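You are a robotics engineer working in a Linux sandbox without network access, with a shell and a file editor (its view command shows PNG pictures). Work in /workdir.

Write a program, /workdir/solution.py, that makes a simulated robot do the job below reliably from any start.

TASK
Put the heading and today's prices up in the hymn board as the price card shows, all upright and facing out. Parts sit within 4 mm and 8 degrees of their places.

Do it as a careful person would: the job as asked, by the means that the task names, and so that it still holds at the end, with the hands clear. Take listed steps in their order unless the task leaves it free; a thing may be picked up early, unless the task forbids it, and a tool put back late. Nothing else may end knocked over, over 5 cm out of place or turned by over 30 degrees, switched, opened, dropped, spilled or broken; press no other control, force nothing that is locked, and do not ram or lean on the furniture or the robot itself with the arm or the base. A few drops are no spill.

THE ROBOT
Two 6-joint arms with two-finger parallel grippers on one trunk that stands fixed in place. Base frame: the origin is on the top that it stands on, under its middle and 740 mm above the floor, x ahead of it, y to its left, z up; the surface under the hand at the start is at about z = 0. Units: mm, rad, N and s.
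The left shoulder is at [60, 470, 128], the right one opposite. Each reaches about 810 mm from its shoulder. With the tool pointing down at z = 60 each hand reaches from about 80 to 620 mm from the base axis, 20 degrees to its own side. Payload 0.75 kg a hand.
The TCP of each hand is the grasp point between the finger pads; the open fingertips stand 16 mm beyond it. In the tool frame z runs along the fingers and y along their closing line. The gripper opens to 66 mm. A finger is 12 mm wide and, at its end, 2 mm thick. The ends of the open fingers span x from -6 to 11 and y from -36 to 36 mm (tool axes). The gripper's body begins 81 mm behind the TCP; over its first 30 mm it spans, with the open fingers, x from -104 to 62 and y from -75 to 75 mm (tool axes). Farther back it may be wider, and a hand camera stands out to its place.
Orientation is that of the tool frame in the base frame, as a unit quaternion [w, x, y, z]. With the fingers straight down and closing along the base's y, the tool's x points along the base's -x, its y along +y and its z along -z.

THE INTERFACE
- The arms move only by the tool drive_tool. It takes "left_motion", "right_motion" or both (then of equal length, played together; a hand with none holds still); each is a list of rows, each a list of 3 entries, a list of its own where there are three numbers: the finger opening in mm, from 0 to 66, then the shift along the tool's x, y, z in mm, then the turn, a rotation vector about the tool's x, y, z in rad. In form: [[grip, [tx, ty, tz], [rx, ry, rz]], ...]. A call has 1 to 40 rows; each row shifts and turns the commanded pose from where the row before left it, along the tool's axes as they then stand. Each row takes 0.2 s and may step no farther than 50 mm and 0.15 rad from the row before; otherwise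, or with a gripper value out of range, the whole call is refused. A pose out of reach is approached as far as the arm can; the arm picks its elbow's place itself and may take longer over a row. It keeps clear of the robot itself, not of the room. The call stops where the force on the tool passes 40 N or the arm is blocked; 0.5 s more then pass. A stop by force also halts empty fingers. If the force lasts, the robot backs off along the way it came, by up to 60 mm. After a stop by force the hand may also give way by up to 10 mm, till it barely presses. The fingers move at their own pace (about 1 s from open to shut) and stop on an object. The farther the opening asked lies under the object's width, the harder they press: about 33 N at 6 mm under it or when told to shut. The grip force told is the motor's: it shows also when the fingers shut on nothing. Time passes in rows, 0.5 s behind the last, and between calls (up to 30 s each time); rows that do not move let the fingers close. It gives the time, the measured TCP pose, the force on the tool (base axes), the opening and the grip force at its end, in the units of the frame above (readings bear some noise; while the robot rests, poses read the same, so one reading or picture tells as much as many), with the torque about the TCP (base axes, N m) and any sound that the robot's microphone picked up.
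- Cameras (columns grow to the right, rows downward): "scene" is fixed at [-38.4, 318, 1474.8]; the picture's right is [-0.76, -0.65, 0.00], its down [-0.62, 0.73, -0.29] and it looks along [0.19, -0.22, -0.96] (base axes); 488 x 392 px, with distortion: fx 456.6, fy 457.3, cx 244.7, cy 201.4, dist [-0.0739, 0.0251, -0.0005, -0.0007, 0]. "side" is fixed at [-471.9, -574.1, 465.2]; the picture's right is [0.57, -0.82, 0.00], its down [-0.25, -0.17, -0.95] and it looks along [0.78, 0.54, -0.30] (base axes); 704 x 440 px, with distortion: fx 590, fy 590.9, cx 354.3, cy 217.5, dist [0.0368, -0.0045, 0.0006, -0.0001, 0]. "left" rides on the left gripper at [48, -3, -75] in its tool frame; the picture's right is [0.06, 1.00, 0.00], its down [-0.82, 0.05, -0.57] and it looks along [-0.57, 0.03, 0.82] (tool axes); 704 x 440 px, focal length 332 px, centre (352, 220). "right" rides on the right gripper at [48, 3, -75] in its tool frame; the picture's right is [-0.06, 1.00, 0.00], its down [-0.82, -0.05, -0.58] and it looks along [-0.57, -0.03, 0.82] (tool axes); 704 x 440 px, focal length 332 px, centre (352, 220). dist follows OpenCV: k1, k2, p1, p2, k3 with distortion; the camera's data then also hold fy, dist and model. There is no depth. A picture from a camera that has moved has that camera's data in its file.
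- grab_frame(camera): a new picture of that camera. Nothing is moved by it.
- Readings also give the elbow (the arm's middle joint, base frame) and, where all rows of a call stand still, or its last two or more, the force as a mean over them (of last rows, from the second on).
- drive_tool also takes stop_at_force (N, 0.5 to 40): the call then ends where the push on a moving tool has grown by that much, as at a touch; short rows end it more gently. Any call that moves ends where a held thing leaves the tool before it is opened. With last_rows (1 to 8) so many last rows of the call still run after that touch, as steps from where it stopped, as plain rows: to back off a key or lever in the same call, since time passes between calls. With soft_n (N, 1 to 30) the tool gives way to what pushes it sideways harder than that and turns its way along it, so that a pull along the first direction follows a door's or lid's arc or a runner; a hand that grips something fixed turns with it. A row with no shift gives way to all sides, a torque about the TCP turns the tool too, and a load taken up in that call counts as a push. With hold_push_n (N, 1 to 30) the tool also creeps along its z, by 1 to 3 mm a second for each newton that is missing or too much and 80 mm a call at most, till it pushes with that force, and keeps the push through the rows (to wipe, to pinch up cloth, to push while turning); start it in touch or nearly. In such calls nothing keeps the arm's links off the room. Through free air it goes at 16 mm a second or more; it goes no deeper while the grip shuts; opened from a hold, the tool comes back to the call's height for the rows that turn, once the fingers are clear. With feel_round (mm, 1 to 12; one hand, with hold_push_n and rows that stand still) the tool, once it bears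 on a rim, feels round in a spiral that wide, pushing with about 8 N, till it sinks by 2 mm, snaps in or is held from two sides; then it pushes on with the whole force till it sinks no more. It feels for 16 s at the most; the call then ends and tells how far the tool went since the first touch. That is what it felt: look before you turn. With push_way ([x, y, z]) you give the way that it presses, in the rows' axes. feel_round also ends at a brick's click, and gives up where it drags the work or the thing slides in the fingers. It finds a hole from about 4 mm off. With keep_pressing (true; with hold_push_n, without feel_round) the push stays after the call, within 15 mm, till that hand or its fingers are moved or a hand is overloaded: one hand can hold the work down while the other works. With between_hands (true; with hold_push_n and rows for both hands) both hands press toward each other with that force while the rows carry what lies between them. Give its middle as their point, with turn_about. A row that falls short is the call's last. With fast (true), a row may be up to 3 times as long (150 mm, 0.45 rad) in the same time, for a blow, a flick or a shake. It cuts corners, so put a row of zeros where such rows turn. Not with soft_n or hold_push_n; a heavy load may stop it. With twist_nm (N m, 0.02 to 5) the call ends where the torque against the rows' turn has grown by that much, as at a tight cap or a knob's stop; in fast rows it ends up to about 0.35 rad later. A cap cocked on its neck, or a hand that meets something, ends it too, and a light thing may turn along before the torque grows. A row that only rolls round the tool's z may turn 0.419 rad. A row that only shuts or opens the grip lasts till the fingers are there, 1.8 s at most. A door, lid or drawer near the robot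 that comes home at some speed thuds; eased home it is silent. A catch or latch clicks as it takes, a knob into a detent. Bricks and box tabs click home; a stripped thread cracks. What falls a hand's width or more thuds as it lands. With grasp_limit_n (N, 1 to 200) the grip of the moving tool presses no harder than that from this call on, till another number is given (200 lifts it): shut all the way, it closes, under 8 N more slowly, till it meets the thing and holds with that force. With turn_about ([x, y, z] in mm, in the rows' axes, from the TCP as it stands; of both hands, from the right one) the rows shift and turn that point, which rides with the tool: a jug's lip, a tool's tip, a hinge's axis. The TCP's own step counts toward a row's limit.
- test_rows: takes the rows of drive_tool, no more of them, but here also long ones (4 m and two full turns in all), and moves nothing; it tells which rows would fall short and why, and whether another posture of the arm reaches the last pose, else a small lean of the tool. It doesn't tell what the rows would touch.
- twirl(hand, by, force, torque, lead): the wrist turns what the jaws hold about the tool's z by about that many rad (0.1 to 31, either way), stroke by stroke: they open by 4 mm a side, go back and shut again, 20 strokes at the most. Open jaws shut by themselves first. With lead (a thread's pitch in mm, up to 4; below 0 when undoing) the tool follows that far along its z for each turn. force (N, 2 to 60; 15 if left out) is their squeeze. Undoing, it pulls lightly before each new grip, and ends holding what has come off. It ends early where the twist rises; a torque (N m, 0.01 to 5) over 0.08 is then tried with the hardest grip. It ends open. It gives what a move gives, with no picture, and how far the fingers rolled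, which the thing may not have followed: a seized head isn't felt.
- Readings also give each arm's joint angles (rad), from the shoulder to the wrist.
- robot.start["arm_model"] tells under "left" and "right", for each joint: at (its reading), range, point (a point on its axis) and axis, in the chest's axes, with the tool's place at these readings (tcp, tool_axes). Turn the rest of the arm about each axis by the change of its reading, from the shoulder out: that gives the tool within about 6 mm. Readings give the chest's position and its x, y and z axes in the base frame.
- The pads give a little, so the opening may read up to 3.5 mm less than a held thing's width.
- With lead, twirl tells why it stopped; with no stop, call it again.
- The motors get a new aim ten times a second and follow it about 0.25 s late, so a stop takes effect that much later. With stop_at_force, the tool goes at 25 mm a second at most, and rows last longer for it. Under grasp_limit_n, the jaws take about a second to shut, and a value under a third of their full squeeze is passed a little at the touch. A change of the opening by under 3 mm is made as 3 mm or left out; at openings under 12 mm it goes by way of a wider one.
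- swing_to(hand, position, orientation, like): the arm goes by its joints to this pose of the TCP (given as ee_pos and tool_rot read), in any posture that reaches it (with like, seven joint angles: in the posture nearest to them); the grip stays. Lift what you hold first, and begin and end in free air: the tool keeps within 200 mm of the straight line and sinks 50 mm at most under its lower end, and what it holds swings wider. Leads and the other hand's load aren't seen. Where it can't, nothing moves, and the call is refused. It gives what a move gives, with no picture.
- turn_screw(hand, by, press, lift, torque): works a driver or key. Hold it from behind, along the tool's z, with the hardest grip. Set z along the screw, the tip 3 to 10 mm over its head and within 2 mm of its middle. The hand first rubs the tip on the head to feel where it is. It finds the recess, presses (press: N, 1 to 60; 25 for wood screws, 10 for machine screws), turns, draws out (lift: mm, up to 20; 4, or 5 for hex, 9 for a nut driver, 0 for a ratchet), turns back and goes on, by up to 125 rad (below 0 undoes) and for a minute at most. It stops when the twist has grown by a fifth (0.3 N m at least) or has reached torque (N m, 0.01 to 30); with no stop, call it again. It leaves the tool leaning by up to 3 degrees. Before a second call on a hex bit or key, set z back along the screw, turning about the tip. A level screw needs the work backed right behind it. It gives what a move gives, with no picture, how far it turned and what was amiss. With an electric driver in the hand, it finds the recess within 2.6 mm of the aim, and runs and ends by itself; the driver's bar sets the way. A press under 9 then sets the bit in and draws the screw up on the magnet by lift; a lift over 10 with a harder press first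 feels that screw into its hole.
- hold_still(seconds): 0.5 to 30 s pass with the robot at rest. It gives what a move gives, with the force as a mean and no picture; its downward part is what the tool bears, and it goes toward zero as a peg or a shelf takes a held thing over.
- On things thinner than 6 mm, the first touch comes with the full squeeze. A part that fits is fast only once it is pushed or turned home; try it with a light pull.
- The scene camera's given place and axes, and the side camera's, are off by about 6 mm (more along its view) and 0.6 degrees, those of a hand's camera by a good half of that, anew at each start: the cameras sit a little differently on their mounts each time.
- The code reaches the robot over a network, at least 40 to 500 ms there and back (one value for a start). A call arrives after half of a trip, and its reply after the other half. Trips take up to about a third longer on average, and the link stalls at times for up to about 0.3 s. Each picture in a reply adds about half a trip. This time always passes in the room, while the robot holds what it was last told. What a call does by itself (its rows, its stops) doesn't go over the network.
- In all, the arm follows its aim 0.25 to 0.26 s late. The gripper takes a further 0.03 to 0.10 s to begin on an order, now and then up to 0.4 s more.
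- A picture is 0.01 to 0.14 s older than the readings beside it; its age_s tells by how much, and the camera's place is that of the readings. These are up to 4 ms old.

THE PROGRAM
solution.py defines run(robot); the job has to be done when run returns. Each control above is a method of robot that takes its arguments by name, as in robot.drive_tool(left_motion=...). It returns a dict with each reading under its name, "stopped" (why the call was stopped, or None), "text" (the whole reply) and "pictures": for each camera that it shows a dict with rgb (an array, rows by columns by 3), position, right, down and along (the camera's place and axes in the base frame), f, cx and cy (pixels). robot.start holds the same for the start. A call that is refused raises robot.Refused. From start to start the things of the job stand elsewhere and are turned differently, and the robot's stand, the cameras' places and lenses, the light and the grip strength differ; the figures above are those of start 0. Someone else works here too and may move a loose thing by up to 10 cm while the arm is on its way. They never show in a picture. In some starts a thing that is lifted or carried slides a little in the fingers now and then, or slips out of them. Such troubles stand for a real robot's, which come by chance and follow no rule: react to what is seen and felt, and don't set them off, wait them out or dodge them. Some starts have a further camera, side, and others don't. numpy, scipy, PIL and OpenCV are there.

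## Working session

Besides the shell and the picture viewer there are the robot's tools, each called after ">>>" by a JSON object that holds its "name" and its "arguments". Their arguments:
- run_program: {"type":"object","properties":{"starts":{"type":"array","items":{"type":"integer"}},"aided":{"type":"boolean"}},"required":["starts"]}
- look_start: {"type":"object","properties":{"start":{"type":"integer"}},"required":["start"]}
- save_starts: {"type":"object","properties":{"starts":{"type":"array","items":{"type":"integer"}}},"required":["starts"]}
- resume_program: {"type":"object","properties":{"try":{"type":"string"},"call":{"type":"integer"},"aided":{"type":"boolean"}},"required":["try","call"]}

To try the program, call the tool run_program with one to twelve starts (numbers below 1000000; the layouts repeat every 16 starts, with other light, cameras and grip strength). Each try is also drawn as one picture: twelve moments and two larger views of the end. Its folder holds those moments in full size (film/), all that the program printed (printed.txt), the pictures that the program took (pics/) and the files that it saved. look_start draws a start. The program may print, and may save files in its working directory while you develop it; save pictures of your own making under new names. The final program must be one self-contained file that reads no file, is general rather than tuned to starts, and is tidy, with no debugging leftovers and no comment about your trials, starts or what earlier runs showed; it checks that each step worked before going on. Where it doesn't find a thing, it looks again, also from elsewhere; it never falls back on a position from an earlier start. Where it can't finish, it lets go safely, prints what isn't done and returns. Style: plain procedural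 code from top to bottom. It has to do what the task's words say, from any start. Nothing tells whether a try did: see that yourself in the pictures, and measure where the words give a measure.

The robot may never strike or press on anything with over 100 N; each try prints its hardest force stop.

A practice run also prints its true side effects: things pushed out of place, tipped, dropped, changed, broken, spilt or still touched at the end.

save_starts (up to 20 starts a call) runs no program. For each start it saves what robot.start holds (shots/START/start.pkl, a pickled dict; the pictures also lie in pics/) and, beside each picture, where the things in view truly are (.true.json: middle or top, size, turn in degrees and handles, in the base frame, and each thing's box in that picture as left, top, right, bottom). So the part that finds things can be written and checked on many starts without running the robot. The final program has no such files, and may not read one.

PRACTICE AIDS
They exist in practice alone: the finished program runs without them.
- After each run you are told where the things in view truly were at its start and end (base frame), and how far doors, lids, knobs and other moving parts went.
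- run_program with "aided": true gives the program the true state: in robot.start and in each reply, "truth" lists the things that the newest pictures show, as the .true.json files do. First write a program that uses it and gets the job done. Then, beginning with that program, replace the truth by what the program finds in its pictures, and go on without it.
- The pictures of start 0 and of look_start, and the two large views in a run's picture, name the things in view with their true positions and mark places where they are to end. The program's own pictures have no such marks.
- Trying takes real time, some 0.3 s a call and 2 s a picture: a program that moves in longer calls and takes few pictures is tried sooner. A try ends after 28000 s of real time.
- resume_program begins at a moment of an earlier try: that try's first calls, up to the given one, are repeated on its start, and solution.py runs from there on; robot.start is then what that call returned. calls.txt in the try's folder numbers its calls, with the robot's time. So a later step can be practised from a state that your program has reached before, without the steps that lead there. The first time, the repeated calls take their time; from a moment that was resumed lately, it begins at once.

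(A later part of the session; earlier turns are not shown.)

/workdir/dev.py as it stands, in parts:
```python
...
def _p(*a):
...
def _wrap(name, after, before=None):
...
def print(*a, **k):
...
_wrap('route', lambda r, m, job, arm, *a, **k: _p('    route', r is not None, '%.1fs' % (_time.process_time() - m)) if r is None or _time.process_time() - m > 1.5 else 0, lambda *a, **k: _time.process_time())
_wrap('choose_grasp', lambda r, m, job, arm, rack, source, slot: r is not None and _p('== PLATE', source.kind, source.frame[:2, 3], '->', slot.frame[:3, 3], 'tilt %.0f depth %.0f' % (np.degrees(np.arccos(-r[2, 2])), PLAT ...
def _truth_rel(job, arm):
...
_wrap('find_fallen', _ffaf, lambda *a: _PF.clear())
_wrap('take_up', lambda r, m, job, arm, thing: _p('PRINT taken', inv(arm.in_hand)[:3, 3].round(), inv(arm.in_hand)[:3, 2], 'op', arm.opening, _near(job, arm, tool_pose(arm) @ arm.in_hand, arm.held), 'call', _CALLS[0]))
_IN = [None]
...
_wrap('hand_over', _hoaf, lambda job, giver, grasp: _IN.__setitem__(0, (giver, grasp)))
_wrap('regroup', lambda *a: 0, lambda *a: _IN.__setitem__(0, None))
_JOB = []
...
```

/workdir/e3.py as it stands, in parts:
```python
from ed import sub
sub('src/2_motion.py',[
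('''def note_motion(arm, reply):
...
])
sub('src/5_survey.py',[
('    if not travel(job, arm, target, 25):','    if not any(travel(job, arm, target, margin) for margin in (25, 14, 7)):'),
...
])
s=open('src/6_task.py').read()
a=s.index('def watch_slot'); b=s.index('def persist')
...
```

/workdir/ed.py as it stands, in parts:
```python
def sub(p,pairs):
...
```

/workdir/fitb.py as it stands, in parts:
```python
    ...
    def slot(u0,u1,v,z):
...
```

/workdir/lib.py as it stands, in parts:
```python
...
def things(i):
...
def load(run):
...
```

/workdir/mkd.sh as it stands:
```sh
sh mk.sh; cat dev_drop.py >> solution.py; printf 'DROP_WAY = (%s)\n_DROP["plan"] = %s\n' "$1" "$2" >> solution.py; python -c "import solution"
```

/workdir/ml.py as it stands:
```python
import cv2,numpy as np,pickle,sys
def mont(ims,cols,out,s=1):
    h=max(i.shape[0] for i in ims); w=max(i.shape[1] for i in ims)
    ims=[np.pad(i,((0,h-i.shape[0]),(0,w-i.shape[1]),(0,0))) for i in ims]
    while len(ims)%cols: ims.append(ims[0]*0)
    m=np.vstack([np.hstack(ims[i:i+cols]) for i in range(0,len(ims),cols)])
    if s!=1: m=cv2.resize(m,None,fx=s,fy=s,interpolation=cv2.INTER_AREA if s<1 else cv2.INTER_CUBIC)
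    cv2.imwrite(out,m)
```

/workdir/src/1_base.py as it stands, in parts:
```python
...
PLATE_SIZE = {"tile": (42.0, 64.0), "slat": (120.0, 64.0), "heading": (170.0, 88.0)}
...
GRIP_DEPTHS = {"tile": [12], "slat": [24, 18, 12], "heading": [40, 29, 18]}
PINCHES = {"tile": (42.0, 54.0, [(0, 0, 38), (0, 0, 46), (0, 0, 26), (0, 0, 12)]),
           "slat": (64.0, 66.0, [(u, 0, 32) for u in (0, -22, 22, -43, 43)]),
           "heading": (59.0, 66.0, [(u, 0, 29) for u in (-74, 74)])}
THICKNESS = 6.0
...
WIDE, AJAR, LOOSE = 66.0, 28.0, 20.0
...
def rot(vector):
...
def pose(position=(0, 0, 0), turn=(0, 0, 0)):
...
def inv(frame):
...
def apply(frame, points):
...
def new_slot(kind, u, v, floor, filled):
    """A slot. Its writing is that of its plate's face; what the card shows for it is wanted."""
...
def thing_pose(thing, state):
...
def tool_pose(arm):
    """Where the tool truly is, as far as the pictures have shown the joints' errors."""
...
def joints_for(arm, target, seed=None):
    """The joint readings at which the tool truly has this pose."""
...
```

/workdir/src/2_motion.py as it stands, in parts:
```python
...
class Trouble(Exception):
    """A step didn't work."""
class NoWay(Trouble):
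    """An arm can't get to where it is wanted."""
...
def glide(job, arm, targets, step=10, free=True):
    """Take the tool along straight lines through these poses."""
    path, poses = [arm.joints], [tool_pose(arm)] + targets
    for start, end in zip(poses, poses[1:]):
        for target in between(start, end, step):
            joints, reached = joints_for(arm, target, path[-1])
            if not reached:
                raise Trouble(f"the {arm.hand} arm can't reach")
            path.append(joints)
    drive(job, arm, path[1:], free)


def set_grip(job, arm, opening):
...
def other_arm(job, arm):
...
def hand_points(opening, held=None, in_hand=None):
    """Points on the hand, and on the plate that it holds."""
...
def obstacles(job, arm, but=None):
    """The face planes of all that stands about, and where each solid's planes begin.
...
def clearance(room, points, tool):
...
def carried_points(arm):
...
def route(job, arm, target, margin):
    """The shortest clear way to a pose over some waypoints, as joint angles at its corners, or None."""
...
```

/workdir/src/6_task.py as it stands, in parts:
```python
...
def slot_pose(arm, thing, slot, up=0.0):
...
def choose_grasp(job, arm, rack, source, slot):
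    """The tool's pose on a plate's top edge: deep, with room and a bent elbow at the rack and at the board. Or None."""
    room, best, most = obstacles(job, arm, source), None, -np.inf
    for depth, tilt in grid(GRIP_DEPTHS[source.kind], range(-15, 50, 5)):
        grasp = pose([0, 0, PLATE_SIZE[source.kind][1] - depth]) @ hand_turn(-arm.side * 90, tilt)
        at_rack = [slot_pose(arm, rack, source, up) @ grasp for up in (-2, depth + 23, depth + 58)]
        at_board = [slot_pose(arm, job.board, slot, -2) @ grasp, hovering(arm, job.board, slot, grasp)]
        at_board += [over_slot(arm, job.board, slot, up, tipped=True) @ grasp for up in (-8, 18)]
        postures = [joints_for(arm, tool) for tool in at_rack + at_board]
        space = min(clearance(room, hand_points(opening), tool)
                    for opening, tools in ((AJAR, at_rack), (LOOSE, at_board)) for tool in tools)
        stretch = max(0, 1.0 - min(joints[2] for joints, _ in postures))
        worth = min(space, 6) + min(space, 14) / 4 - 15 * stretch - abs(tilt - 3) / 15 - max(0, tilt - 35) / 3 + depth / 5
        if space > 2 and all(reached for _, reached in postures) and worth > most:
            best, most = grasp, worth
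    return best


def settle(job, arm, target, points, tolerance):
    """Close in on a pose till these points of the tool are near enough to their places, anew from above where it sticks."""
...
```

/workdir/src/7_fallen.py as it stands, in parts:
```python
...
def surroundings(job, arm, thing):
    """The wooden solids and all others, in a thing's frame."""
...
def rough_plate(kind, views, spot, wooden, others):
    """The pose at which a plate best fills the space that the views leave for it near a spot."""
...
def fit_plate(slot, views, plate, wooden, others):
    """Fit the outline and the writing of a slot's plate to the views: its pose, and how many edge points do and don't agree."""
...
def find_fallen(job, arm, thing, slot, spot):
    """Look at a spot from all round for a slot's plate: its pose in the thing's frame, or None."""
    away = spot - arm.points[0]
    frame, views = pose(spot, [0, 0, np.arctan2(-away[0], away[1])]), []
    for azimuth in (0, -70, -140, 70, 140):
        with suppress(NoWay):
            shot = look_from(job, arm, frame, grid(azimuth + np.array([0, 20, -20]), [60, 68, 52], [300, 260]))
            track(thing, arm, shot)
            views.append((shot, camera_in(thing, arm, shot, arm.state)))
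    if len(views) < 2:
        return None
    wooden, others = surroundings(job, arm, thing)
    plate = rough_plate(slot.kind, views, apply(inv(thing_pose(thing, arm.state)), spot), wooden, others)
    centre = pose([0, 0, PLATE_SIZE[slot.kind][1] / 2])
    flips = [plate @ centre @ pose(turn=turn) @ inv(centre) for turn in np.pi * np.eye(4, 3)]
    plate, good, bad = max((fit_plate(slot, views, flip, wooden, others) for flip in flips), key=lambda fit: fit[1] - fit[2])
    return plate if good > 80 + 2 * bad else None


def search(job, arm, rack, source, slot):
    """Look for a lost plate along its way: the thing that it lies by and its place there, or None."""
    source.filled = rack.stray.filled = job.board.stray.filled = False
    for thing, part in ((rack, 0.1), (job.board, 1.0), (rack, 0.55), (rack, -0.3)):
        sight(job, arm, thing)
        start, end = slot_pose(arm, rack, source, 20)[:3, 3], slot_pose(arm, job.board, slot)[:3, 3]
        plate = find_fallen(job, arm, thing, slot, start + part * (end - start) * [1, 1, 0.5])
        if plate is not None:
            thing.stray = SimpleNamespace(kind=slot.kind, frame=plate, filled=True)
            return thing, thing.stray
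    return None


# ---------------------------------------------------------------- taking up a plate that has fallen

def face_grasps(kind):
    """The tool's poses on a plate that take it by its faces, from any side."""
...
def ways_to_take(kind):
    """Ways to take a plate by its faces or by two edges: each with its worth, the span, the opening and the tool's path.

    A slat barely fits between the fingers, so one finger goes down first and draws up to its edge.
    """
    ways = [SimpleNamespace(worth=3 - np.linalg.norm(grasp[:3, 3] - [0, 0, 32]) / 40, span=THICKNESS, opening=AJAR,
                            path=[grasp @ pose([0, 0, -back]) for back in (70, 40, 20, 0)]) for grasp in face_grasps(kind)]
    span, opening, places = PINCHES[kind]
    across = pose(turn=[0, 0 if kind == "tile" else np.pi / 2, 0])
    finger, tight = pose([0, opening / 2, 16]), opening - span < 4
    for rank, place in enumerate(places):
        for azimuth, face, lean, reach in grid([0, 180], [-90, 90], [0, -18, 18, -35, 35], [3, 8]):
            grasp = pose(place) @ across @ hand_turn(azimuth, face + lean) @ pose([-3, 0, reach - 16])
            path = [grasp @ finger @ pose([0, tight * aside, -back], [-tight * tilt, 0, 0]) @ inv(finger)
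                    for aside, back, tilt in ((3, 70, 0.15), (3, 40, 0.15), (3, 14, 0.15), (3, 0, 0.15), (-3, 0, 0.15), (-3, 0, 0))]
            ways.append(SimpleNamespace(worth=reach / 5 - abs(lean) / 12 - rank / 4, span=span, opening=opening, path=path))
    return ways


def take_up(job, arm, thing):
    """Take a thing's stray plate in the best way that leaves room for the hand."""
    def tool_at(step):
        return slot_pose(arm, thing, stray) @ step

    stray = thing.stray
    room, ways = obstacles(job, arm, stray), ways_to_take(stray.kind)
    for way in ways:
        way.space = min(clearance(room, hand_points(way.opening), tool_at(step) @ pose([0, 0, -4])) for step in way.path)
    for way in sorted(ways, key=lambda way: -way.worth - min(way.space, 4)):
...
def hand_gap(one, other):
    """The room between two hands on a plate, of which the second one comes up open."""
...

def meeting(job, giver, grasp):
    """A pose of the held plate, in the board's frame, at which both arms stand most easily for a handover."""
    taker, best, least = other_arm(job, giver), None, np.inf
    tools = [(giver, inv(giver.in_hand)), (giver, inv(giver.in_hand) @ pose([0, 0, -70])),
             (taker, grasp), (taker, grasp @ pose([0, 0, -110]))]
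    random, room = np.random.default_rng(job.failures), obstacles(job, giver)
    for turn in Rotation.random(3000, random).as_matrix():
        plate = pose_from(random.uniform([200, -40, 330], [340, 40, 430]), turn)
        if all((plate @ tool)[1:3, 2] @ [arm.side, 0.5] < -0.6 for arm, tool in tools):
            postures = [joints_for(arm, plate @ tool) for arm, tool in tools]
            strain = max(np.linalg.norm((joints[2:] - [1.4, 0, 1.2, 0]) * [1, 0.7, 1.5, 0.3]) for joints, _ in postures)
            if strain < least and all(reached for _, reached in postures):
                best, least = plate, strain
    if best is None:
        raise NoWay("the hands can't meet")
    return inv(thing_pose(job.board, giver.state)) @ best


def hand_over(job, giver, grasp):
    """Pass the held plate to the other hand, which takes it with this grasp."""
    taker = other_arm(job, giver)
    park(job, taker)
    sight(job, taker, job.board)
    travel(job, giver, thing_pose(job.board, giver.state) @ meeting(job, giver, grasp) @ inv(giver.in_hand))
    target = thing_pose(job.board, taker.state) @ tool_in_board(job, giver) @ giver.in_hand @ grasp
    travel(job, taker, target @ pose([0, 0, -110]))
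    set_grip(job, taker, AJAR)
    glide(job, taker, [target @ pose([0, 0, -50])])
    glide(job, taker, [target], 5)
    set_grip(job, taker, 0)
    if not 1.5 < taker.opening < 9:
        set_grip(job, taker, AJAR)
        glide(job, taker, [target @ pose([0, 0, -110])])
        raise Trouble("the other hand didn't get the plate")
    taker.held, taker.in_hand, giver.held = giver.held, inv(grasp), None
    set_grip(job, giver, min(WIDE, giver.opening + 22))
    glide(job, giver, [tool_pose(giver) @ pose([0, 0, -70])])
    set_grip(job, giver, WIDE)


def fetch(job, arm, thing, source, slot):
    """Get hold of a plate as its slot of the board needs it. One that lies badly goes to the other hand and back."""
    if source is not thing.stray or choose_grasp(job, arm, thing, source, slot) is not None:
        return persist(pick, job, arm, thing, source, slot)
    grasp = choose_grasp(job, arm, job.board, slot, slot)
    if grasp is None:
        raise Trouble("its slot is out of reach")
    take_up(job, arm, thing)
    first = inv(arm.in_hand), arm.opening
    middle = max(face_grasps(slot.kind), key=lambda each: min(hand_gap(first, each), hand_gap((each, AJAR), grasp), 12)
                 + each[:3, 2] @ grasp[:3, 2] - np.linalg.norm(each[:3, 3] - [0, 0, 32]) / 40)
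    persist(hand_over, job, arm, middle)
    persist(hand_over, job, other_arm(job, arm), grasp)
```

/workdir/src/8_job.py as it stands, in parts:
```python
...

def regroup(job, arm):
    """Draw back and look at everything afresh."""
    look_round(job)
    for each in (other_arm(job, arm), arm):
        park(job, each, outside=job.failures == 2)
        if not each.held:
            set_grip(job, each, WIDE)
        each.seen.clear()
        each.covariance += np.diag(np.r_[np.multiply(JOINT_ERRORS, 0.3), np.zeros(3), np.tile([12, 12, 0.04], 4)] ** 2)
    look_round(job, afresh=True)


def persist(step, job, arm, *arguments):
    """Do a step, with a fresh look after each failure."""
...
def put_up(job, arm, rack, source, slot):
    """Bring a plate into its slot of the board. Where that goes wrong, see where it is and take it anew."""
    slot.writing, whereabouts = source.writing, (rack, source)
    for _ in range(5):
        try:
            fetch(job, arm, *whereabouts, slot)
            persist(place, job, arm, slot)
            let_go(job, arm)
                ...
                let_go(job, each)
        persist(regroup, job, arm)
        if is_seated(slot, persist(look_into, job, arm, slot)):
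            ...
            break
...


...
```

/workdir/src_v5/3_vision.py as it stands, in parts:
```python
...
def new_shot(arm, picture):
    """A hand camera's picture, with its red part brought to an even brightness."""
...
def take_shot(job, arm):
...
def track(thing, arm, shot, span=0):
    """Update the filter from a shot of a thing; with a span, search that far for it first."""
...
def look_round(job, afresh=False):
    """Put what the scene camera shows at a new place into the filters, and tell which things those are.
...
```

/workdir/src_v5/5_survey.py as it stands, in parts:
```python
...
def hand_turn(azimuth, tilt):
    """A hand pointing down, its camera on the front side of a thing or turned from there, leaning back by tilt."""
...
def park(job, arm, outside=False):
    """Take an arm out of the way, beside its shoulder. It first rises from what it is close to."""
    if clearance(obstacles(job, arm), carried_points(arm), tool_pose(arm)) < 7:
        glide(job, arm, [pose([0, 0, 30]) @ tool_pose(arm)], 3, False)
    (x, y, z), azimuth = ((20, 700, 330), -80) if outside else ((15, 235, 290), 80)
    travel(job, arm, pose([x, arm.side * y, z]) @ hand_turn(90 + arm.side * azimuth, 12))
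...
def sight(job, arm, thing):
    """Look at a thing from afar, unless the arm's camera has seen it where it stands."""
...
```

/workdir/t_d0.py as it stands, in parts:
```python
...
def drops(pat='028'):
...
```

```bash
cd /workdir && for d in runs/031*; do echo "## $d"; grep -E "^PRINT|Trace|Error|!!" $d/dev.txt | grep -v "head pan" | cut -c7-190 | head -50; done
```

```text
## runs/031_start131
DROP tile way 92
it slipped out of the fingers
look_into None
found number rack g284 b2 at [-132.  -22.    3.] up -1.0 er six tile e[-3. -0.  0.] tilt 90/90 call 108
taken [-0. 13. 41.] [-0. -1. -0.] op 40.9 er six tile e[-3. -1.  1.] tilt 90/90 call 123
 meet giver er six tile e[-2. -0.  2.] tilt 82/82 | taker er six tile e[0. 4. 3.] tilt 82/83 call 138
 passed [0. 0. 8.] [-0.9 -0.   0.5] er six tile e[1. 1. 4.] tilt 82/83 call 144
 meet giver er six tile e[ 2. -3.  2.] tilt 68/68 | taker er six tile e[ 2. -3.  1.] tilt 68/68 call 156
 passed [ 0.  0. 52.] [-0.2  0.  -1. ] er six tile e[ 0. -3.  1.] tilt 67/68 call 162
DROP tile way 118
it slipped out of the fingers
look_into None
found number rack g32 b40 None call 275
found hymn board g6 b11 None call 284
found number rack g106 b84 None call 299
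found number rack g66 b80 None call 316
DROP tile way 83
it slipped out of the fingers
look_into None
found number rack g431 b0 at [-71. -41.  50.] up -0.0 r five tile e[ 1.  2. -0.] tilt 0/0 call 375
DROP slat way 80
it slipped out of the fingers
look_into None
found slat rack g1095 b106 at [-1. -0. 38.] up 0.0 ughnut slat e[ 1. -1. -0.] tilt 0/0 call 557
DROP slat way 92
it slipped out of the fingers
look_into None
found slat rack g825 b37 at [ 8. 40. 50.] up 0.0 tea slat e[ 1.  1. -0.] tilt 0/0 call 702
DROP heading way 112
it slipped out of the fingers
look_into None
found slat rack g577 b35 at [  1. 113.  20.] up -1.0 ading board e[1. 1. 0.] tilt 90/89 call 803
taken [-77.  13.  29.] [-0. -1. -0.] op 55.2 ading board e[ 6.  0. -6.] tilt 90/89 call 815
hand_over: the left arm has no clear way
 REFUSED swing_to 836 it found no way there; nothing moved {'hand': 'left', 'position': [244.47485054088457, -48.593131132614445, 401.1321308257039], 'orientation': [0.3178439075580356
 meet giver ading board e[-4. 44. -8.] tilt 52/59 | taker ading board e[-4. 41. -8.] tilt 52/59 call 843
hand_over: the other hand didn't get the plate
hand_over: the left arm has no clear way
hand_over: the left arm has no clear way
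hand_over failed again and again
put_back: the slat rack isn't where it was
put_back: the left arm has no clear way
 drive_tool 897 stopped in row 25 (left hand): the held thing left the tool; the commanded pose is now the measured one ['heard: thud, thud', 'stopped in row 25 (left hand): the held t
it slipped out of the fingers
Not done: the middle row's first digit, the heading
## runs/031_start132
DROP tile way 129
it slipped out of the fingers
look_into None
found number rack g506 b8 at [-129.  -57.   20.] up 0.4 er six tile e[-1. -2.  2.] tilt 90/90 call 110
taken [12. -0.  8.] [-0.9 -0.   0.5] op 4.8 er six tile e[-3. -2.  0.] tilt 90/90 call 127
 meet giver er six tile e[-5.  7. -0.] tilt 146/146 | taker er six tile e[-5.  8.  3.] tilt 146/146 call 142
 drive_tool 145 None ['heard: thud']
 drive_tool 147 stopped in row 8 (right hand): the force on the tool passed its limit at 40 N (the readings are from after the stop) (hand on the other arm); the commanded pose is now 
 swing_to 148 None ['stops so far: 1, the hardest at 40 N']
hand_over: the right arm was stopped: stopped in row 8 (right hand): the force on the tool passed its limit at 40 N (the readings are from after the stop) (hand on the other arm); the 
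 drive_tool 150 None ['stops so far: 1, the hardest at 40 N']
 drive_tool 151 stopped in row 8 (left hand): the force on the tool passed its limit at 40 N (the readings are from after the stop) (hand on the other arm); the commanded pose is now t
 swing_to 152 None ['stops so far: 2, the hardest at 40 N']
hand_over: the left arm was stopped: stopped in row 8 (left hand): the force on the tool passed its limit at 40 N (the readings are from after the stop) (hand on the other arm); the co
 drive_tool 154 None ['stops so far: 2, the hardest at 40 N']
 drive_tool 155 stopped in row 5 (left hand): the force on the tool passed its limit at 40 N (the readings are from after the stop) (hand on the other arm); the commanded pose is now t
 swing_to 156 None ['stops so far: 3, the hardest at 40 N']
hand_over: the left arm was stopped: stopped in row 5 (left hand): the force on the tool passed its limit at 40 N (the readings are from after the stop) (hand on the other arm); the co
 drive_tool 158 None ['stops so far: 3, the hardest at 40 N']
it slipped out of the fingers
regroup: the left arm can't reach
regroup: the left arm can't reach
regroup: the left arm can't reach
regroup: the left arm can't reach
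regroup failed again and again
 drive_tool 163 None ['stops so far: 3, the hardest at 40 N']
 drive_tool 164 None ['stops so far: 3, the hardest at 40 N']
 swing_to 165 None ['stops so far: 3, the hardest at 40 N']
Not done: the bottom row's slat, the bottom row's first digit, the bottom row's second digit, the middle row's slat, the middle row's first digit, the middle row's second digit, the to
## runs/031_start133
DROP tile way 81
it slipped out of the fingers
look_into None
found number rack g262 b1 at [-137.  -39.    3.] up -1.0 er six tile e[1. 0. 2.] tilt 90/91 call 107
taken [ 0. 13. 23.] [ 0. -1. -0.] op 40.9 er six tile e[ 1. -1.  1.] tilt 90/91 call 124
 meet giver er six tile e[-2. -3.  1.] tilt 132/130 | taker er six tile e[-3. -1.  1.] tilt 132/130 call 139
 passed [0. 0. 8.] [-0. -0.  1.] er six tile e[-4. -1. -0.] tilt 130/130 call 145
 meet giver er six tile e[-6. -2. -0.] tilt 97/97 | taker er six tile e[-8. -6. -1.] tilt 97/96 call 156
 passed [ 0.  0. 52.] [-0.3  0.  -1. ] er six tile e[-7.  1.  0.] tilt 97/96 call 162
DROP tile way 110
it slipped out of the fingers
look_into None
found number rack g18 b58 None call 279
found hymn board g58 b26 None call 288
found number rack g55 b9 None call 300
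found number rack g77 b177 None call 316
DROP tile way 95
it slipped out of the fingers
look_into None
found number rack g373 b0 at [-168.  -53.   21.] up 0.0 r five tile e[-0.  1.  0.] tilt 90/90 call 376
taken [ 0.  0. 32.] [-0.9  0.   0.5] op 5.0 r five tile e[-1.  1. -2.] tilt 90/90 call 389
 meet giver r five tile e[-4.  1. -4.] tilt 158/158 | taker r five tile e[-3.  0. -4.] tilt 158/159 call 404
 passed [-12.   0.   8.] [ 1.  0. -0.] r five tile e[-2. -1. -4.] tilt 158/159 call 410
 meet giver r five tile e[-1.  0. -4.] tilt 51/51 | taker r five tile e[-1.  1. -6.] tilt 51/51 call 421
 passed [ 0.  0. 52.] [-0.2  0.  -1. ] r five tile e[-3. -1. -4.] tilt 51/51 call 427
DROP slat way 67
it slipped out of the fingers
look_into None
found slat rack g302 b6 at [  1. -23.  34.] up -0.8 ughnut slat e[ 2.  1. -2.] tilt 56/56 call 606
there is no room to take the fallen plate
look_into None
found slat rack g303 b6 at [  1. -23.  34.] up -0.8 ughnut slat e[ 3.  1. -1.] tilt 56/56 call 646
there is no room to take the fallen plate
look_into None
found slat rack g306 b3 at [  1. -23.  34.] up -0.8 ughnut slat e[ 3.  1. -1.] tilt 56/56 call 686
there is no room to take the fallen plate
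look_into None
found slat rack g303 b6 at [  1. -23.  34.] up -0.8 ughnut slat e[ 2.  1. -1.] tilt 56/56 call 726
there is no room to take the fallen plate
look_into None
found slat rack g304 b4 at [  1. -23.  34.] up -0.8 ughnut slat e[ 3.  1. -1.] tilt 56/56 call 766
DROP slat way 113
it slipped out of the fingers
look_into None
search: the slat rack isn't where it was
search: the slat rack isn't where it was
found slat rack g126 b116 None call 886
found hymn board g77 b109 None call 905
found slat rack g87 b81 None call 921
found slat rack g52 b50 None call 937
```

```bash
cd /workdir && grep -n -A14 "PRINT taken" runs/031_start132/dev.txt | cut -c1-200 | head -5; grep -A12 "meet giver" runs/031_start132/dev.txt | cut -c1-210; python - <<'E'
from lib import *
import glob
ims=[]
for r,n in (('131',279),('133',279)):
    f=[f for f in sorted(glob.glob(f'runs/031_start{r}/pics/*scene.png')) if int(f.split('/')[-1].split('_')[0])<n-10]
    ims+=[cv2.imread(f[2]),cv2.imread(f[-1])]; print(f[2],f[-1])
mont(ims,4,'v/m.png',.95)
first=(pose([12,0,8])@hand_turn(90,120),5); first=(min(face_grasps('tile'),key=lambda g:np.linalg.norm(g[:3,3]-[12,0,8])+10*np.linalg.norm(g[:3,2]-[-.87,0,.5])),5)
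grasp=pose([0,0,52])@hand_turn(90,10)
for g in sorted(face_grasps('tile'),key=lambda each: -min(hand_gap(first, each), hand_gap((each, AJAR), grasp), 12))[:3]: print(g[:3,3],g[:3,2],hand_gap(first,g),hand_gap((g,AJAR),grasp))
E
```

```text
132:PRINT taken [12. -0.  8.] [-0.9 -0.   0.5] op 4.8 er six tile e[-3. -2.  0.] tilt 90/90 call 127
133-    drive left 1 miss mm [ 0.8 -1.8 -0.7] mrad [-2.   6.9 -2.5 -3.4 -1.1  0.8] way [ 1  1  1 -1 -1  1] F [ 1.3 -1.3  3. ] op 66.0 call 128
134-    swing left moved [ 0.   0.1 -0.1] mrad [-1.9  6.5 -1.9 -3.5 -1.3  0.9] way [ 1  1  1 -1 -1  1]
135-    drive left 16 miss mm [ 0.8 -0.8 -0. ] mrad [ 1.4  1.6 -1.2 -4.1 -3.3  2.8] way [-1  1 -1 -1 -1  1] F [-2.7  3.3 -2.3] op 66.0 call 130
136-    swing left moved [ 0.1 -0.1  0.1] mrad [ 0.8  0.4  0.4 -3.2 -6.4  2.2] way [-1  1 -1 -1 -1  1]
PRINT  meet giver er six tile e[-5.  7. -0.] tilt 146/146 | taker er six tile e[-5.  8.  3.] tilt 146/146 call 142
    grip left 0 8.8 F [-2.4  0.2  1.5] call 144
    !! drive_tool 145 None ['heard: thud']
    grip right 26.4 7.1 F [3.3 1.5 0.9] call 146
    !! drive_tool 147 stopped in row 8 (right hand): the force on the tool passed its limit at 40 N (the readings are from after the stop) (hand on the other arm); the commanded pose is now the measured one ['s
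    !! swing_to 148 None ['stops so far: 1, the hardest at 40 N']
    swing right moved [0.1 0.  0.1] mrad [-0.1  0.8 -1.7 -0.4  1.8  6.3] way [0 0 0 0 0 0]
PRINT hand_over: the right arm was stopped: stopped in row 8 (right hand): the force on the tool passed its limit at 40 N (the readings are from after the stop) (hand on the other arm); the commanded pose is no
scene hymn board None 0.15 0.22 call 149
scene number rack None 0.12 0.25 call 149
    !! drive_tool 150 None ['stops so far: 1, the hardest at 40 N']
    drive left 11 miss mm [ -4.   -6.3 -11.2] mrad [  8.9   2.1  33.4   3.6 -24.8  13.8] way [-1  1 -1  1  1 -1] F [  2.   16.6 -17.2] op 2.6 call 150
    !! drive_tool 151 stopped in row 8 (left hand): the force on the tool passed its limit at 40 N (the readings are from after the stop) (hand on the other arm); the commanded pose is now the measured one ['st
runs/031_start131/pics/010_scene.png runs/031_start131/pics/267_scene.png
runs/031_start133/pics/010_scene.png runs/031_start133/pics/266_scene.png
[-12.   0.   8.] [ 0.5  -0.    0.87] 9.950077945938162 12.386004339538898
[-12.   0.   8.] [ 0.87 -0.    0.5 ] 8.443719144150037 13.002513443698055
[-12.   0.   8.] [0.5  0.   0.87] 8.383372153069269 13.769175746370975
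```

View /workdir/v/m.png

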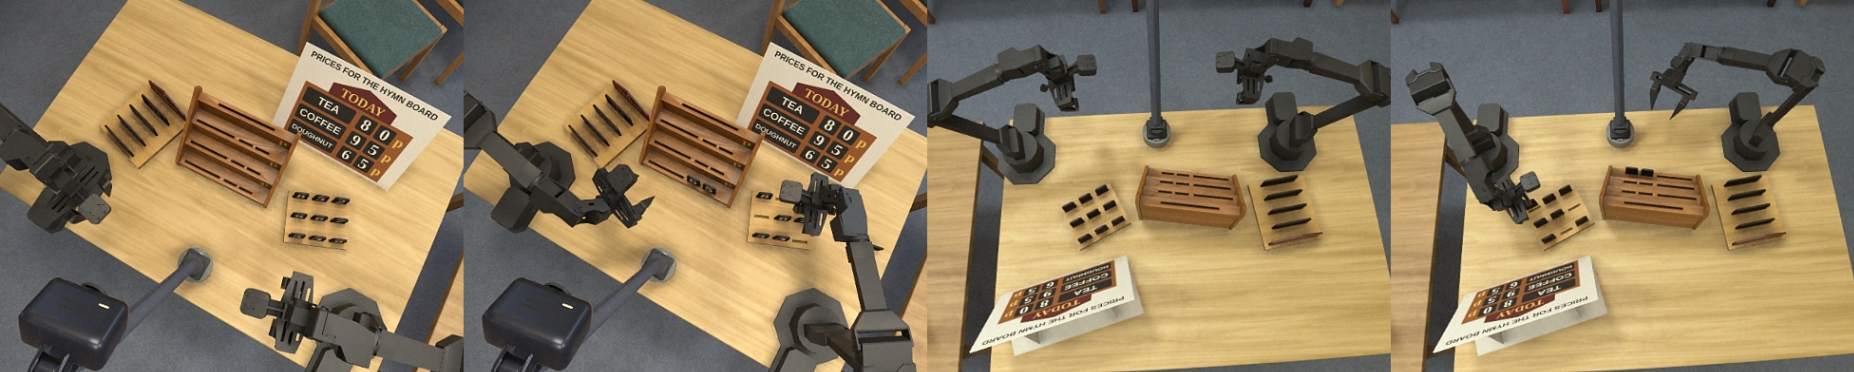

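```bash
cd /workdir && python - <<'E'
from ed import sub
s=open('src/7_fallen.py').read()
a=s.index('def search('); b=s.index('# ---------------------------------------------------------------- taking up')
s=s[:a]+'''def search(job, arm, rack, source, slot):
    """Look for a lost plate along its way and round the rack: the thing that it lies by and its place there, or None."""
    source.filled = rack.stray.filled = job.board.stray.filled = False
    start, end = slot_pose(arm, rack, source, 20)[:3, 3], slot_pose(arm, job.board, slot)[:3, 3]
    spots = [(rack, 0.9 * start + 0.1 * end), (job.board, end)]
    spots += [(rack, start + rot([0, 0, angle]) @ [220, 0, 0]) for angle in np.radians(range(0, 360, 60))]
    for thing, spot in spots:
        sight(job, arm, thing)
        plate = find_fallen(job, arm, thing, slot, spot)
        if plate is not None:
            thing.stray = SimpleNamespace(kind=slot.kind, frame=plate, filled=True)
            return thing, thing.stray
    return None


'''+s[b:]
a=s.index('def take_up('); b=s.index('def meeting(')
s=s[:a]+'''def hand_gap(giving, span, taking):
    """The least room between two hands with these poses on a plate, while the one closes and the other opens."""
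    giver = np.concatenate([apply(giving, hand_points(opening)) for opening in (span, min(WIDE, span + 22))])
    taker = np.concatenate([apply(taking @ pose([0, 0, -back]), hand_points(opening))
                            for opening, back in ((THICKNESS, 0), (AJAR, 0), (AJAR, 25))])
    return KDTree(giver).query(taker, distance_upper_bound=15)[0].min()


def middle_grasp(kind, way, last):
    """A grasp with which the other hand can take a plate over and hand it back, or None."""
    grasps = face_grasps(kind)
    gaps = [min(hand_gap(way.path[-1], way.span, grasp), hand_gap(grasp, THICKNESS, last), 13) for grasp in grasps]
    best = np.argmax([gap + grasp[:3, 2] @ last[:3, 2] - np.linalg.norm(grasp[:3, 3] - [0, 0, 32]) / 40
                      for gap, grasp in zip(gaps, grasps)])
    return grasps[best] if gaps[best] > 8 else None


def approach(job, arm, thing, last):
    """Go to the start of the best way to take a thing's stray plate. Gives that way and the other hand's grasp after it."""
    plate, room = slot_pose(arm, thing, thing.stray), obstacles(job, arm, thing.stray)
    ways = ways_to_take(thing.stray.kind)
    for way in ways:
        way.space = min(clearance(room, hand_points(way.opening), plate @ step @ pose([0, 0, -4])) for step in way.path)
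    for way in sorted(ways, key=lambda way: -way.worth - min(way.space, 4)):
        if way.space > 1 and all(joints_for(arm, plate @ step)[1] for step in way.path):
            middle = middle_grasp(thing.stray.kind, way, last)
            if middle is not None:
                with suppress(NoWay):
                    travel(job, arm, plate @ way.path[0])
                    return way, middle
    raise NoWay("there is no room to take the fallen plate")


def take_up(job, arm, thing, way):
    """Take a thing's stray plate in this way, from its start on."""
    def tool_at(step):
        return slot_pose(arm, thing, thing.stray) @ step

    track(thing, arm, take_shot(job, arm))
    set_grip(job, arm, way.opening)
    glide(job, arm, [tool_at(way.path[2])])
    track(thing, arm, take_shot(job, arm))
    settle(job, arm, tool_at(way.path[2]), np.array([[0, 0, 16]]), 1.0)
    glide(job, arm, [tool_at(step) for step in way.path[3:]], 3, False)
    set_grip(job, arm, 0)
    if abs(arm.opening - way.span + 1) > 3:
        set_grip(job, arm, way.opening)
        glide(job, arm, [tool_at(way.path[0])], free=False)
        raise Trouble("the fingers didn't get the fallen plate")
    arm.held, arm.in_hand, thing.stray.filled = thing.stray.kind, inv(way.path[-1]), False
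    glide(job, arm, [pose([0, 0, 40]) @ tool_pose(arm)], 5, False)


'''+s[b:]
a=s.index('    take_up(job, arm, thing)\n')
s=s[:a]+'''    way, middle = approach(job, arm, thing, grasp)
    take_up(job, arm, thing, way)
    persist(hand_over, job, arm, middle)
    persist(hand_over, job, other_arm(job, arm), grasp)
'''
open('src/7_fallen.py','w').write(s)
sub('src/7_fallen.py',[("if not 1.5 < taker.opening < 9:","if not 1.5 < taker.opening < 7:"),
('''            if strain < least and all(reached for _, reached in postures):
                best, least = plate, strain''','''            space = clearance(room, carried_points(giver), plate @ inv(giver.in_hand))
            if strain < least and space > 40 and all(reached for _, reached in postures):
                best, least = plate, strain''')])
sub('src/1_base.py',[('"heading": (59.0,','"heading": (57.5,')])
sub('src/2_motion.py',[('''raise Trouble(f"the {arm.hand} arm can't reach")''','''raise NoWay(f"the {arm.hand} arm can't reach")''')])
sub('src/5_survey.py',[('''        glide(job, arm, [pose([0, 0, 30]) @ tool_pose(arm)], 3, False)
''','''        with suppress(NoWay):
            glide(job, arm, [pose([0, 0, 30]) @ tool_pose(arm)], 3, False)
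''')])
sub('src/8_job.py',[('''def regroup(job, arm):
    """Draw back and look at everything afresh."""
    look_round(job)
    for each in (other_arm(job, arm), arm):
        park(job, each, outside=job.failures == 2)
        if not each.held:
            set_grip(job, each, WIDE)
        each.seen.clear()''','''def draw_back(job, arm):
    look_round(job)
    for each in (other_arm(job, arm), arm):
        park(job, each, outside=job.failures == 2)
        if not each.held:
            set_grip(job, each, WIDE)


def regroup(job, arm):
    """Draw back and look at everything afresh."""
    draw_back(job, arm)
    for each in job.arms:
        each.seen.clear()'''),("persist(regroup, job, arm)","persist(draw_back, job, arm)")])
sub('dev.py',[("_wrap('take_up', lambda r, m, job, arm, thing:","_wrap('take_up', lambda r, m, job, arm, thing, way:"),("_wrap('regroup'","_wrap('draw_back'")])
E
cat > t_d4.py <<'E'
from lib import *
from t_d0 import drops
import sys
# plan only: which way would be chosen, and is there a route to the meeting
def travel(job,arm,target,margins=(25,14,7)):
    for m in margins:
        if route(job,arm,target,m) is not None: arm.joints=joints_for(arm,target)[0]; return m
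    raise NoWay('no way')
import lib; lib.travel=travel
D=drops(sys.argv[2])
for k in eval(sys.argv[1]):
    d=D[k]; job=SimpleNamespace(**d['job']); arm=job.arms[d['arm']]; rack=job.things[d['rack']]; slot=job.board.slots[d['slot']]
    for t in job.things: t.stray=new_slot('tile',0,0,0,False)
    P=d.get('found')
    if 'found' not in d:
        views=[]
        for v in d['views']:
            arm.joints=v['joints']; views.append((new_shot(arm,dict(v['picture'],rgb=cv2.imdecode(v['png'],1))),v['camera']))
        wooden,others=surroundings(job,arm,rack); P=rough_plate(slot.kind,views,d['centre'],wooden,others); c=pose([0,0,PLATE_SIZE[slot.kind][1]/2])
        P=max([fit_plate(slot,views,P@c@pose(turn=t)@inv(c),wooden,others) for t in np.pi*np.eye(4,3)],key=lambda f:f[1]-f[2])[0]
    if P is None: continue
    rack.stray=SimpleNamespace(kind=slot.kind,frame=P,filled=True); t0=time.time()
    o='%d %s at %s tilt %.0f up %.1f: '%(k,slot.kind,apply(P,[0,0,32]).round(),np.degrees(np.arccos(P[2,2])),-P[2,1])
    if choose_grasp(job,arm,rack,rack.stray,slot) is not None: print(o,'direct',flush=True); continue
    grasp=choose_grasp(job,arm,job.board,slot,slot)
    try:
        way,mid=approach(job,arm,rack,grasp); o+='span %.0f at %s dir %s sp %.1f mid %s %s'%(way.span,way.path[-1][:3,3].round(),way.path[-1][:3,2].round(1),way.space,mid[:3,3],mid[:3,2].round(1))
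        arm.held,arm.in_hand,rack.stray.filled=slot.kind,inv(way.path[-1]),False; arm.grip=arm.opening=way.span
        arm.joints=joints_for(arm,pose([0,0,40])@slot_pose(arm,rack,rack.stray)@way.path[-1])[0]
        g=arm
        for G in (mid,grasp):
            t=other_arm(job,g); t.grip=t.opening=WIDE; t.joints=joints_for(t,pose([15,t.side*235,290])@hand_turn(90+t.side*80,12))[0]
            M=meeting(job,g,G); o+=' g%d'%travel(job,g,thing_pose(job.board,g.state)@M@inv(g.in_hand))
            T=thing_pose(job.board,t.state)@M@G; o+=' t%d'%travel(job,t,T@pose([0,0,-110])); t.joints=joints_for(t,T)[0]
            t.held,t.in_hand,g.held=g.held,inv(G),None; t.grip=t.opening=5; g.joints=joints_for(g,tool_pose(g)@pose([0,0,-70]))[0]; g.grip=g.opening=WIDE
            if G is mid: o+=' p%d'%travel(job,g,pose([15,g.side*235,290])@hand_turn(90+g.side*80,12))
            g=t
    except NoWay as e: o+=' FAIL '+str(e)
    print(o,'%.0fs'%(time.time()-t0),flush=True)
E
export OMP_NUM_THREADS=1; (python t_d4.py '[0,2,3,4,5,6,7,8,10,11,12,14,15,17,18,19,21,22]' 028 > v/a.txt 2>&1 &  python t_d4.py 'range(len(D)-9)' 031 > v/b.txt 2>&1; wait); cat v/a.txt v/b.txt | cut -c1-200
```

```text
0 tile at [ -1. 107.  13.] tilt 108 up 1.0: span 42 at [ 0. -8. 41.] dir [ 0.  1. -0.] sp 5.8 mid [-12.   0.   8.] [0.5 0.  0.9] g25 t25 p7 g25 t25 6s
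2 slat at [  -0. -101.   38.] tilt 1 up 0.0:  direct
3 heading at [  6. 154.  13.] tilt 100 up 1.0: span 58 at [71. -8. 29.] dir [-0.  1. -0.] sp 3.5 mid [-76.   0.  32.] [ 1.  0. -0.] g25 t25 p25 g25 t25 5s
4 tile at [ 69. -92.  15.] tilt 114 up -0.9: span 42 at [ 0.  8. 35.] dir [ 0. -1. -0.] sp 6.4 mid [0. 0. 8.] [ 0. -0.  1.] g25 t25 p25 g25 t25 5s
5 tile at [ 10. -25.  21.] tilt 89 up -1.0: span 42 at [ 0. 13. 35.] dir [ 0. -1. -0.] sp 4.2 mid [0. 0. 8.] [ 0. -0.  1.] g25 t25 p25 g25 t25 5s
6 slat at [   7. -163.    3.] tilt 91 up -1.0:  FAIL there is no room to take the fallen plate 2s
7 heading at [ 17. 158.   3.] tilt 89 up 1.0:  FAIL there is no room to take the fallen plate 3s
8 tile at [-5. 94. 16.] tilt 112 up 0.9: span 42 at [ 0. -8. 35.] dir [ 0.  1. -0.] sp 5.7 mid [0. 0. 8.] [ 0. -0.  1.] g25 t25 p25 g25 t25 6s
10 slat at [  36. -100.   47.] tilt 8 up 0.0:  direct
11 heading at [ 0. 70. 20.] tilt 88 up -1.0: span 58 at [-77.  13.  29.] dir [-0. -1. -0.] sp 3.8 mid [76.  0. 32.] [-0.5 -0.  -0.9] g25 t25 p25 g25 t25 7s
12 tile at [ 1. 60. 43.] tilt 19 up -0.0:  direct
14 slat at [   1. -138.   13.] tilt 109 up -0.9:  FAIL there is no room to take the fallen plate 1s
15 tile at [  9. -25.  22.] tilt 90 up 1.0:  FAIL there is no room to take the fallen plate 1s
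17 slat at [ 1. -0. 38.] tilt 0 up 0.0:  direct
18 slat at [-2. 72. 34.] tilt 52 up 0.8:  FAIL there is no room to take the fallen plate 1s
19 tile at [ 3. 43. 50.] tilt 0 up 0.0:  direct
21 slat at [   1. -100.   38.] tilt 1 up 0.0:  direct
22 heading at [ 25. 161.   3.] tilt 91 up 1.0: span 58 at [ 77. -13.  29.] dir [-0.  1. -0.] sp 4.0 mid [-76.   0.   8.] [ 1.  0. -0.] g25 t25 p25 g25 t25 5s
0 tile at [-132.  -22.    3.] tilt 90 up -1.0: span 42 at [ 0. 13. 41.] dir [-0. -1. -0.] sp 3.6 mid [0. 0. 8.] [-0.5  0.   0.9] g25 t25 p25 g25 t25 6s
5 tile at [-71. -41.  50.] tilt 0 up -0.0:  direct
6 slat at [-1. -0. 38.] tilt 0 up 0.0:  direct
7 slat at [ 8. 40. 50.] tilt 0 up 0.0:  direct
8 heading at [  1. 113.  20.] tilt 89 up -1.0: span 58 at [-77.  13.  29.] dir [-0. -1. -0.] sp 4.8 mid [76.  0. 50.] [ 0.  0. -1.] g25 t25 p25 FAIL the hands can't meet 6s
9 tile at [-129.  -57.   20.] tilt 90 up 0.4:  FAIL there is no room to take the fallen plate 1s
10 tile at [-137.  -39.    3.] tilt 91 up -1.0: span 42 at [ 0. 13. 23.] dir [ 0. -1. -0.] sp 3.6 mid [0. 0. 8.] [ 0. -0.  1.] g25 t25 p25 g25 t25 7s
15 tile at [-168.  -53.   21.] tilt 90 up 0.0: span 6 at [12.  0. 32.] dir [-0.9 -0.   0.5] sp 9.1 mid [-12.   0.   8.] [ 0.9 -0.  -0.5] g25 t25 p25 g25 t25 6s
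16 slat at [  1. -23.  34.] tilt 56 up -0.8:  FAIL there is no room to take the fallen plate 1s
17 slat at [  1. -23.  34.] tilt 56 up -0.8:  FAIL there is no room to take the fallen plate 1s
18 slat at [  1. -23.  34.] tilt 56 up -0.8:  FAIL there is no room to take the fallen plate 1s
19 slat at [  1. -23.  34.] tilt 56 up -0.8:  FAIL there is no room to take the fallen plate 1s
```

```bash
cd /workdir && cat > t_d5.py <<'E'
from lib import *
from t_d0 import drops
import sys,os
def case(pat,k):
    d=drops(pat)[k]; job=SimpleNamespace(**d['job']); arm=job.arms[d['arm']]; rack=job.things[d['rack']]; slot=job.board.slots[d['slot']]
    for t in job.things: t.stray=new_slot('tile',0,0,0,False)
    P=d.get('found'); f='v/P_%s_%d.npy'%(pat,k)
    if 'found' not in d:
        if not os.path.exists(f):
            views=[]
            for v in d['views']:
                arm.joints=v['joints']; views.append((new_shot(arm,dict(v['picture'],rgb=cv2.imdecode(v['png'],1))),v['camera']))
            wooden,others=surroundings(job,arm,rack); P=rough_plate(slot.kind,views,d['centre'],wooden,others); c=pose([0,0,PLATE_SIZE[slot.kind][1]/2])
            np.save(f,max([fit_plate(slot,views,P@c@pose(turn=t)@inv(c),wooden,others) for t in np.pi*np.eye(4,3)],key=lambda f:f[1]-f[2])[0])
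        P=np.load(f)
    rack.stray=SimpleNamespace(kind=slot.kind,frame=P,filled=True); return job,arm,rack,slot
if __name__=='__main__':
  for pat,k in (('028',6),('028',7),('028',14),('028',15),('028',18),('031',9),('031',16)):
    job,arm,rack,slot=case(pat,k); plate,room=slot_pose(arm,rack,rack.stray),obstacles(job,arm,rack.stray); ways=ways_to_take(slot.kind)
    last=choose_grasp(job,arm,job.board,slot,slot)
    for w in ways: w.sp=[clearance(room,hand_points(w.opening),plate@s@pose([0,0,-4])) for s in w.path]
    print(pat,k,slot.kind,plate[:3,3].round(),arm.seen)
    for w in sorted(ways,key=lambda w:-min(w.sp))[:3]:
        i=int(np.argmin(w.sp)); T=plate@w.path[i]@pose([0,0,-4]); pts=hand_points(w.opening); V=np.maximum.reduceat(room[0][:,:3]@apply(T,pts).T+room[0][:,3:],room[1]); b,j=np.unravel_index(V.argmin(),V.shape)
        print('   ',w.span,w.path[-1][:3,3].round(),np.round(w.sp,1),'body',b,'pt',pts[j],'reach',[int(joints_for(arm,plate@s)[1]) for s in w.path],'mid',middle_grasp(slot.kind,w,last) is not None)
E
python t_d5.py
```

```text
028 6 slat [229. 329.   3.] {'hymn board', 'slat rack'}
    64.0 [40. 13. 29.] [47.5 17.5  5.4 -6.1 -6.   1. ] body 0 pt [ -2. -35.  16.] reach [1, 1, 1, 1, 1, 1] mid True
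    64.0 [19. 13. 29.] [47.5 17.5  7.4 -6.1 -6.   3. ] body 0 pt [ -2. -35.  16.] reach [1, 1, 1, 1, 1, 1] mid True
    64.0 [-3. 13. 29.] [40.6 17.5  7.9 -6.1 -6.   3. ] body 0 pt [ -2. -35.  16.] reach [1, 1, 1, 1, 1, 1] mid True
028 7 heading [466. 232.   2.] {'hymn board', 'slat rack'}Traceback (most recent call last):
  File "/workdir/t_d5.py", line 25, in <module>
    print('   ',w.span,w.path[-1][:3,3].round(),np.round(w.sp,1),'body',b,'pt',pts[j],'reach',[int(joints_for(arm,plate@s)[1]) for s in w.path],'mid',middle_grasp(slot.kind,w,last) is not None)
                                                                                                                                                      ~~~~~~~~~~~~^^^^^^^^^^^^^^^^^^
  File "<string>", line 1497, in middle_grasp
  File "<string>", line 1489, in hand_gap
ValueError: matmul: Input operand 0 does not have enough dimensions (has 0, gufunc core with signature (n?,k),(k,m?)->(n?,m?) requires 1)
```

```bash
cd /workdir && python - <<'E'
from ed import sub
sub('src/7_fallen.py',[("[-tight * tilt, 0, 0]","[tight * tilt, 0, 0]"),("choose_grasp(job, arm, job.board, slot, slot)","choose_grasp(job, arm, None, None, slot)")])
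sub('src/6_task.py',[("for up in (-2, depth + 23, depth + 58)]","for up in (-2, depth + 23, depth + 58) if source]"),
("GRIP_DEPTHS[source.kind], range","GRIP_DEPTHS[slot.kind], range"),("PLATE_SIZE[source.kind][1] - depth]) @ hand","PLATE_SIZE[slot.kind][1] - depth]) @ hand")])
sub('dev.py',[("r is not None and _p('== PLATE'","r is not None and source and _p('== PLATE'")])
sub('t_d5.py',[("choose_grasp(job,arm,job.board,slot,slot)","choose_grasp(job,arm,None,None,slot)")])
sub('t_d4.py',[("choose_grasp(job,arm,job.board,slot,slot)","choose_grasp(job,arm,None,None,slot)")])
E
python t_d5.py
```

```text
028 6 slat [229. 329.   3.] {'slat rack', 'hymn board'}
    64.0 [-19.  13.  35.] [38.4 27.5 11.9  3.9  3.8  2.9] body 0 pt [  8. -35.  16.] reach [1, 1, 1, 1, 1, 1] mid True
    64.0 [-40.  13.  35.] [40.5 27.5 12.7  3.9  3.8  2.9] body 0 pt [  8. -35.  16.] reach [1, 1, 1, 1, 1, 1] mid True
    64.0 [ 3. 13. 35.] [48.1 27.5  9.7  2.6  3.8  2.9] body 19 pt [-6. 40.  4.] reach [1, 1, 1, 1, 1, 1] mid True
028 7 heading [466. 232.   2.] {'slat rack', 'hymn board'}
    57.5 [ 69. -12.  29.] [41.  16.4  3.7 -0.1 -0.1 -0.1] body 20 pt [  2. -40.   4.] reach [1, 1, 1, 1, 1, 1] mid True
    57.5 [ 73. -13.  29.] [36.7 23.1  4.9 -0.1 -0.1 -0.1] body 20 pt [ 10. -40.   4.] reach [1, 1, 1, 1, 1, 1] mid True
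    57.5 [ 67. -11.  29.] [51.7 23.1  4.9 -0.1 -0.1 -0.1] body 20 pt [-6. 40.  4.] reach [1, 1, 1, 1, 1, 1] mid True
028 14 slat [240. 359.  23.] {'slat rack', 'hymn board'}
    64.0 [46. 13. 35.] [53.4 47.3 22.8  9.6  7.6  1.5] body 0 pt [  8. -35.  16.] reach [1, 1, 1, 1, 1, 1] mid True
    64.0 [25. 13. 35.] [43.7 47.2 22.6  9.4  7.5  1.3] body 0 pt [  8. -35.  16.] reach [1, 1, 1, 1, 1, 1] mid True
    64.0 [ 3. 13. 35.] [40.  38.6 22.5  9.3  7.3  1.2] body 0 pt [  8. -35.  16.] reach [1, 1, 1, 1, 1, 1] mid True
028 15 tile [ 235. -320.   22.] {'hymn board', 'number rack', 'price card'}
    42.0 [  0. -13.  41.] [22.5 -1.1 -2.1 -2.3 -2.3 -2.3] body 24 pt [ -1.  36. -20.] reach [1, 1, 1, 1, 1, 1] mid True
    42.0 [  0. -13.  43.] [22.4 -0.8 -1.9 -2.3 -2.3 -2.3] body 24 pt [ -1. -36. -20.] reach [1, 1, 1, 1, 1, 1] mid True
    42.0 [ 0. -8. 41.] [17.5 -1.1 -2.3 -2.3 -2.3 -2.3] body 24 pt [ -1.  36. -20.] reach [1, 1, 1, 1, 1, 1] mid True
028 18 slat [381. 360.  14.] {'slat rack', 'hymn board'}
    6.0 [-51.   0.  50.] [19.1  0.9 -2.1 -2.1] body 21 pt [ 8. 14. 16.] reach [0, 0, 0, 1] mid True
    6.0 [-51.   0.  50.] [18.5 -1.4 -2.1 -2.1] body 21 pt [ 10. -21.   4.] reach [0, 0, 0, 1] mid True
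    6.0 [ 0.  0. 50.] [18.7 -2.4 -1.8 -2.3] body 21 pt [ -2. -14.  16.] reach [0, 0, 0, 1] mid True
031 9 tile [ 259. -156.   20.] {'number rack', 'hymn board'}
    6.0 [12.  0.  8.] [23.2 19.5 14.1  6.3] body 26 pt [-74.6   0.  -97. ] reach [1, 1, 1, 1] mid False
    6.0 [0. 0. 8.] [23.  15.9 13.3 -0.1] body 26 pt [-64.8   0.  -97. ] reach [1, 1, 1, 1] mid False
    6.0 [12.  0.  8.] [20.  12.8 -1.1  0.2] body 26 pt [ 66. -10. -65.] reach [1, 1, 1, 1] mid False
031 16 slat [311. 417.  16.] {'slat rack', 'hymn board'}
    6.0 [51.  0. 32.] [-2.2 -2.5 -2.8 -2.6] body 21 pt [ 10.  -17.5   4. ] reach [1, 1, 1, 1] mid True
    6.0 [-51.   0.  32.] [-2.2 -2.5 -2.7 -2.9] body 20 pt [-12.   -40.38 -78.  ] reach [1, 1, 1, 1] mid True
    64.0 [-46.  13.  29.] [14.1  6.2 -0.3 -1.7 -2.9 -2.9] body 19 pt [  8. -35.  16.] reach [1, 1, 1, 1, 1, 1] mid True
```

```bash
cd /workdir && python - <<'E'
from ed import sub
sub('src/7_fallen.py',[("gap + grasp[:3, 2] @ last[:3, 2] - np","gap - 2 * abs(grasp[:3, 2] @ last[:3, 2]) - np"),("gaps[best] > 8","gaps[best] > 6"),("way.space > 1 and","way.space > -0.5 and")])
sub('src/1_base.py',[('(42.0, 54.0,','(42.0, 49.0,')])
E
cat > repd.sh <<'E'
for d in runs/$1*; do echo "## $d"; grep -E "^PRINT|Trace|Error|!!" $d/dev.txt | grep -vE "head pan|stops so far|look_into None|slipped out|  passed" | sed -e 's/^PRINT //' -e 's/ | taker [a-z ]*e\[/ | [/' -e 's/number rack/nr/' | cut -c1-${3:-135} | head -${2:-40}; done
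E
sh mkd.sh "70, 135" "{2,5,7,8,9,10}"
```

```text
(no output)
```

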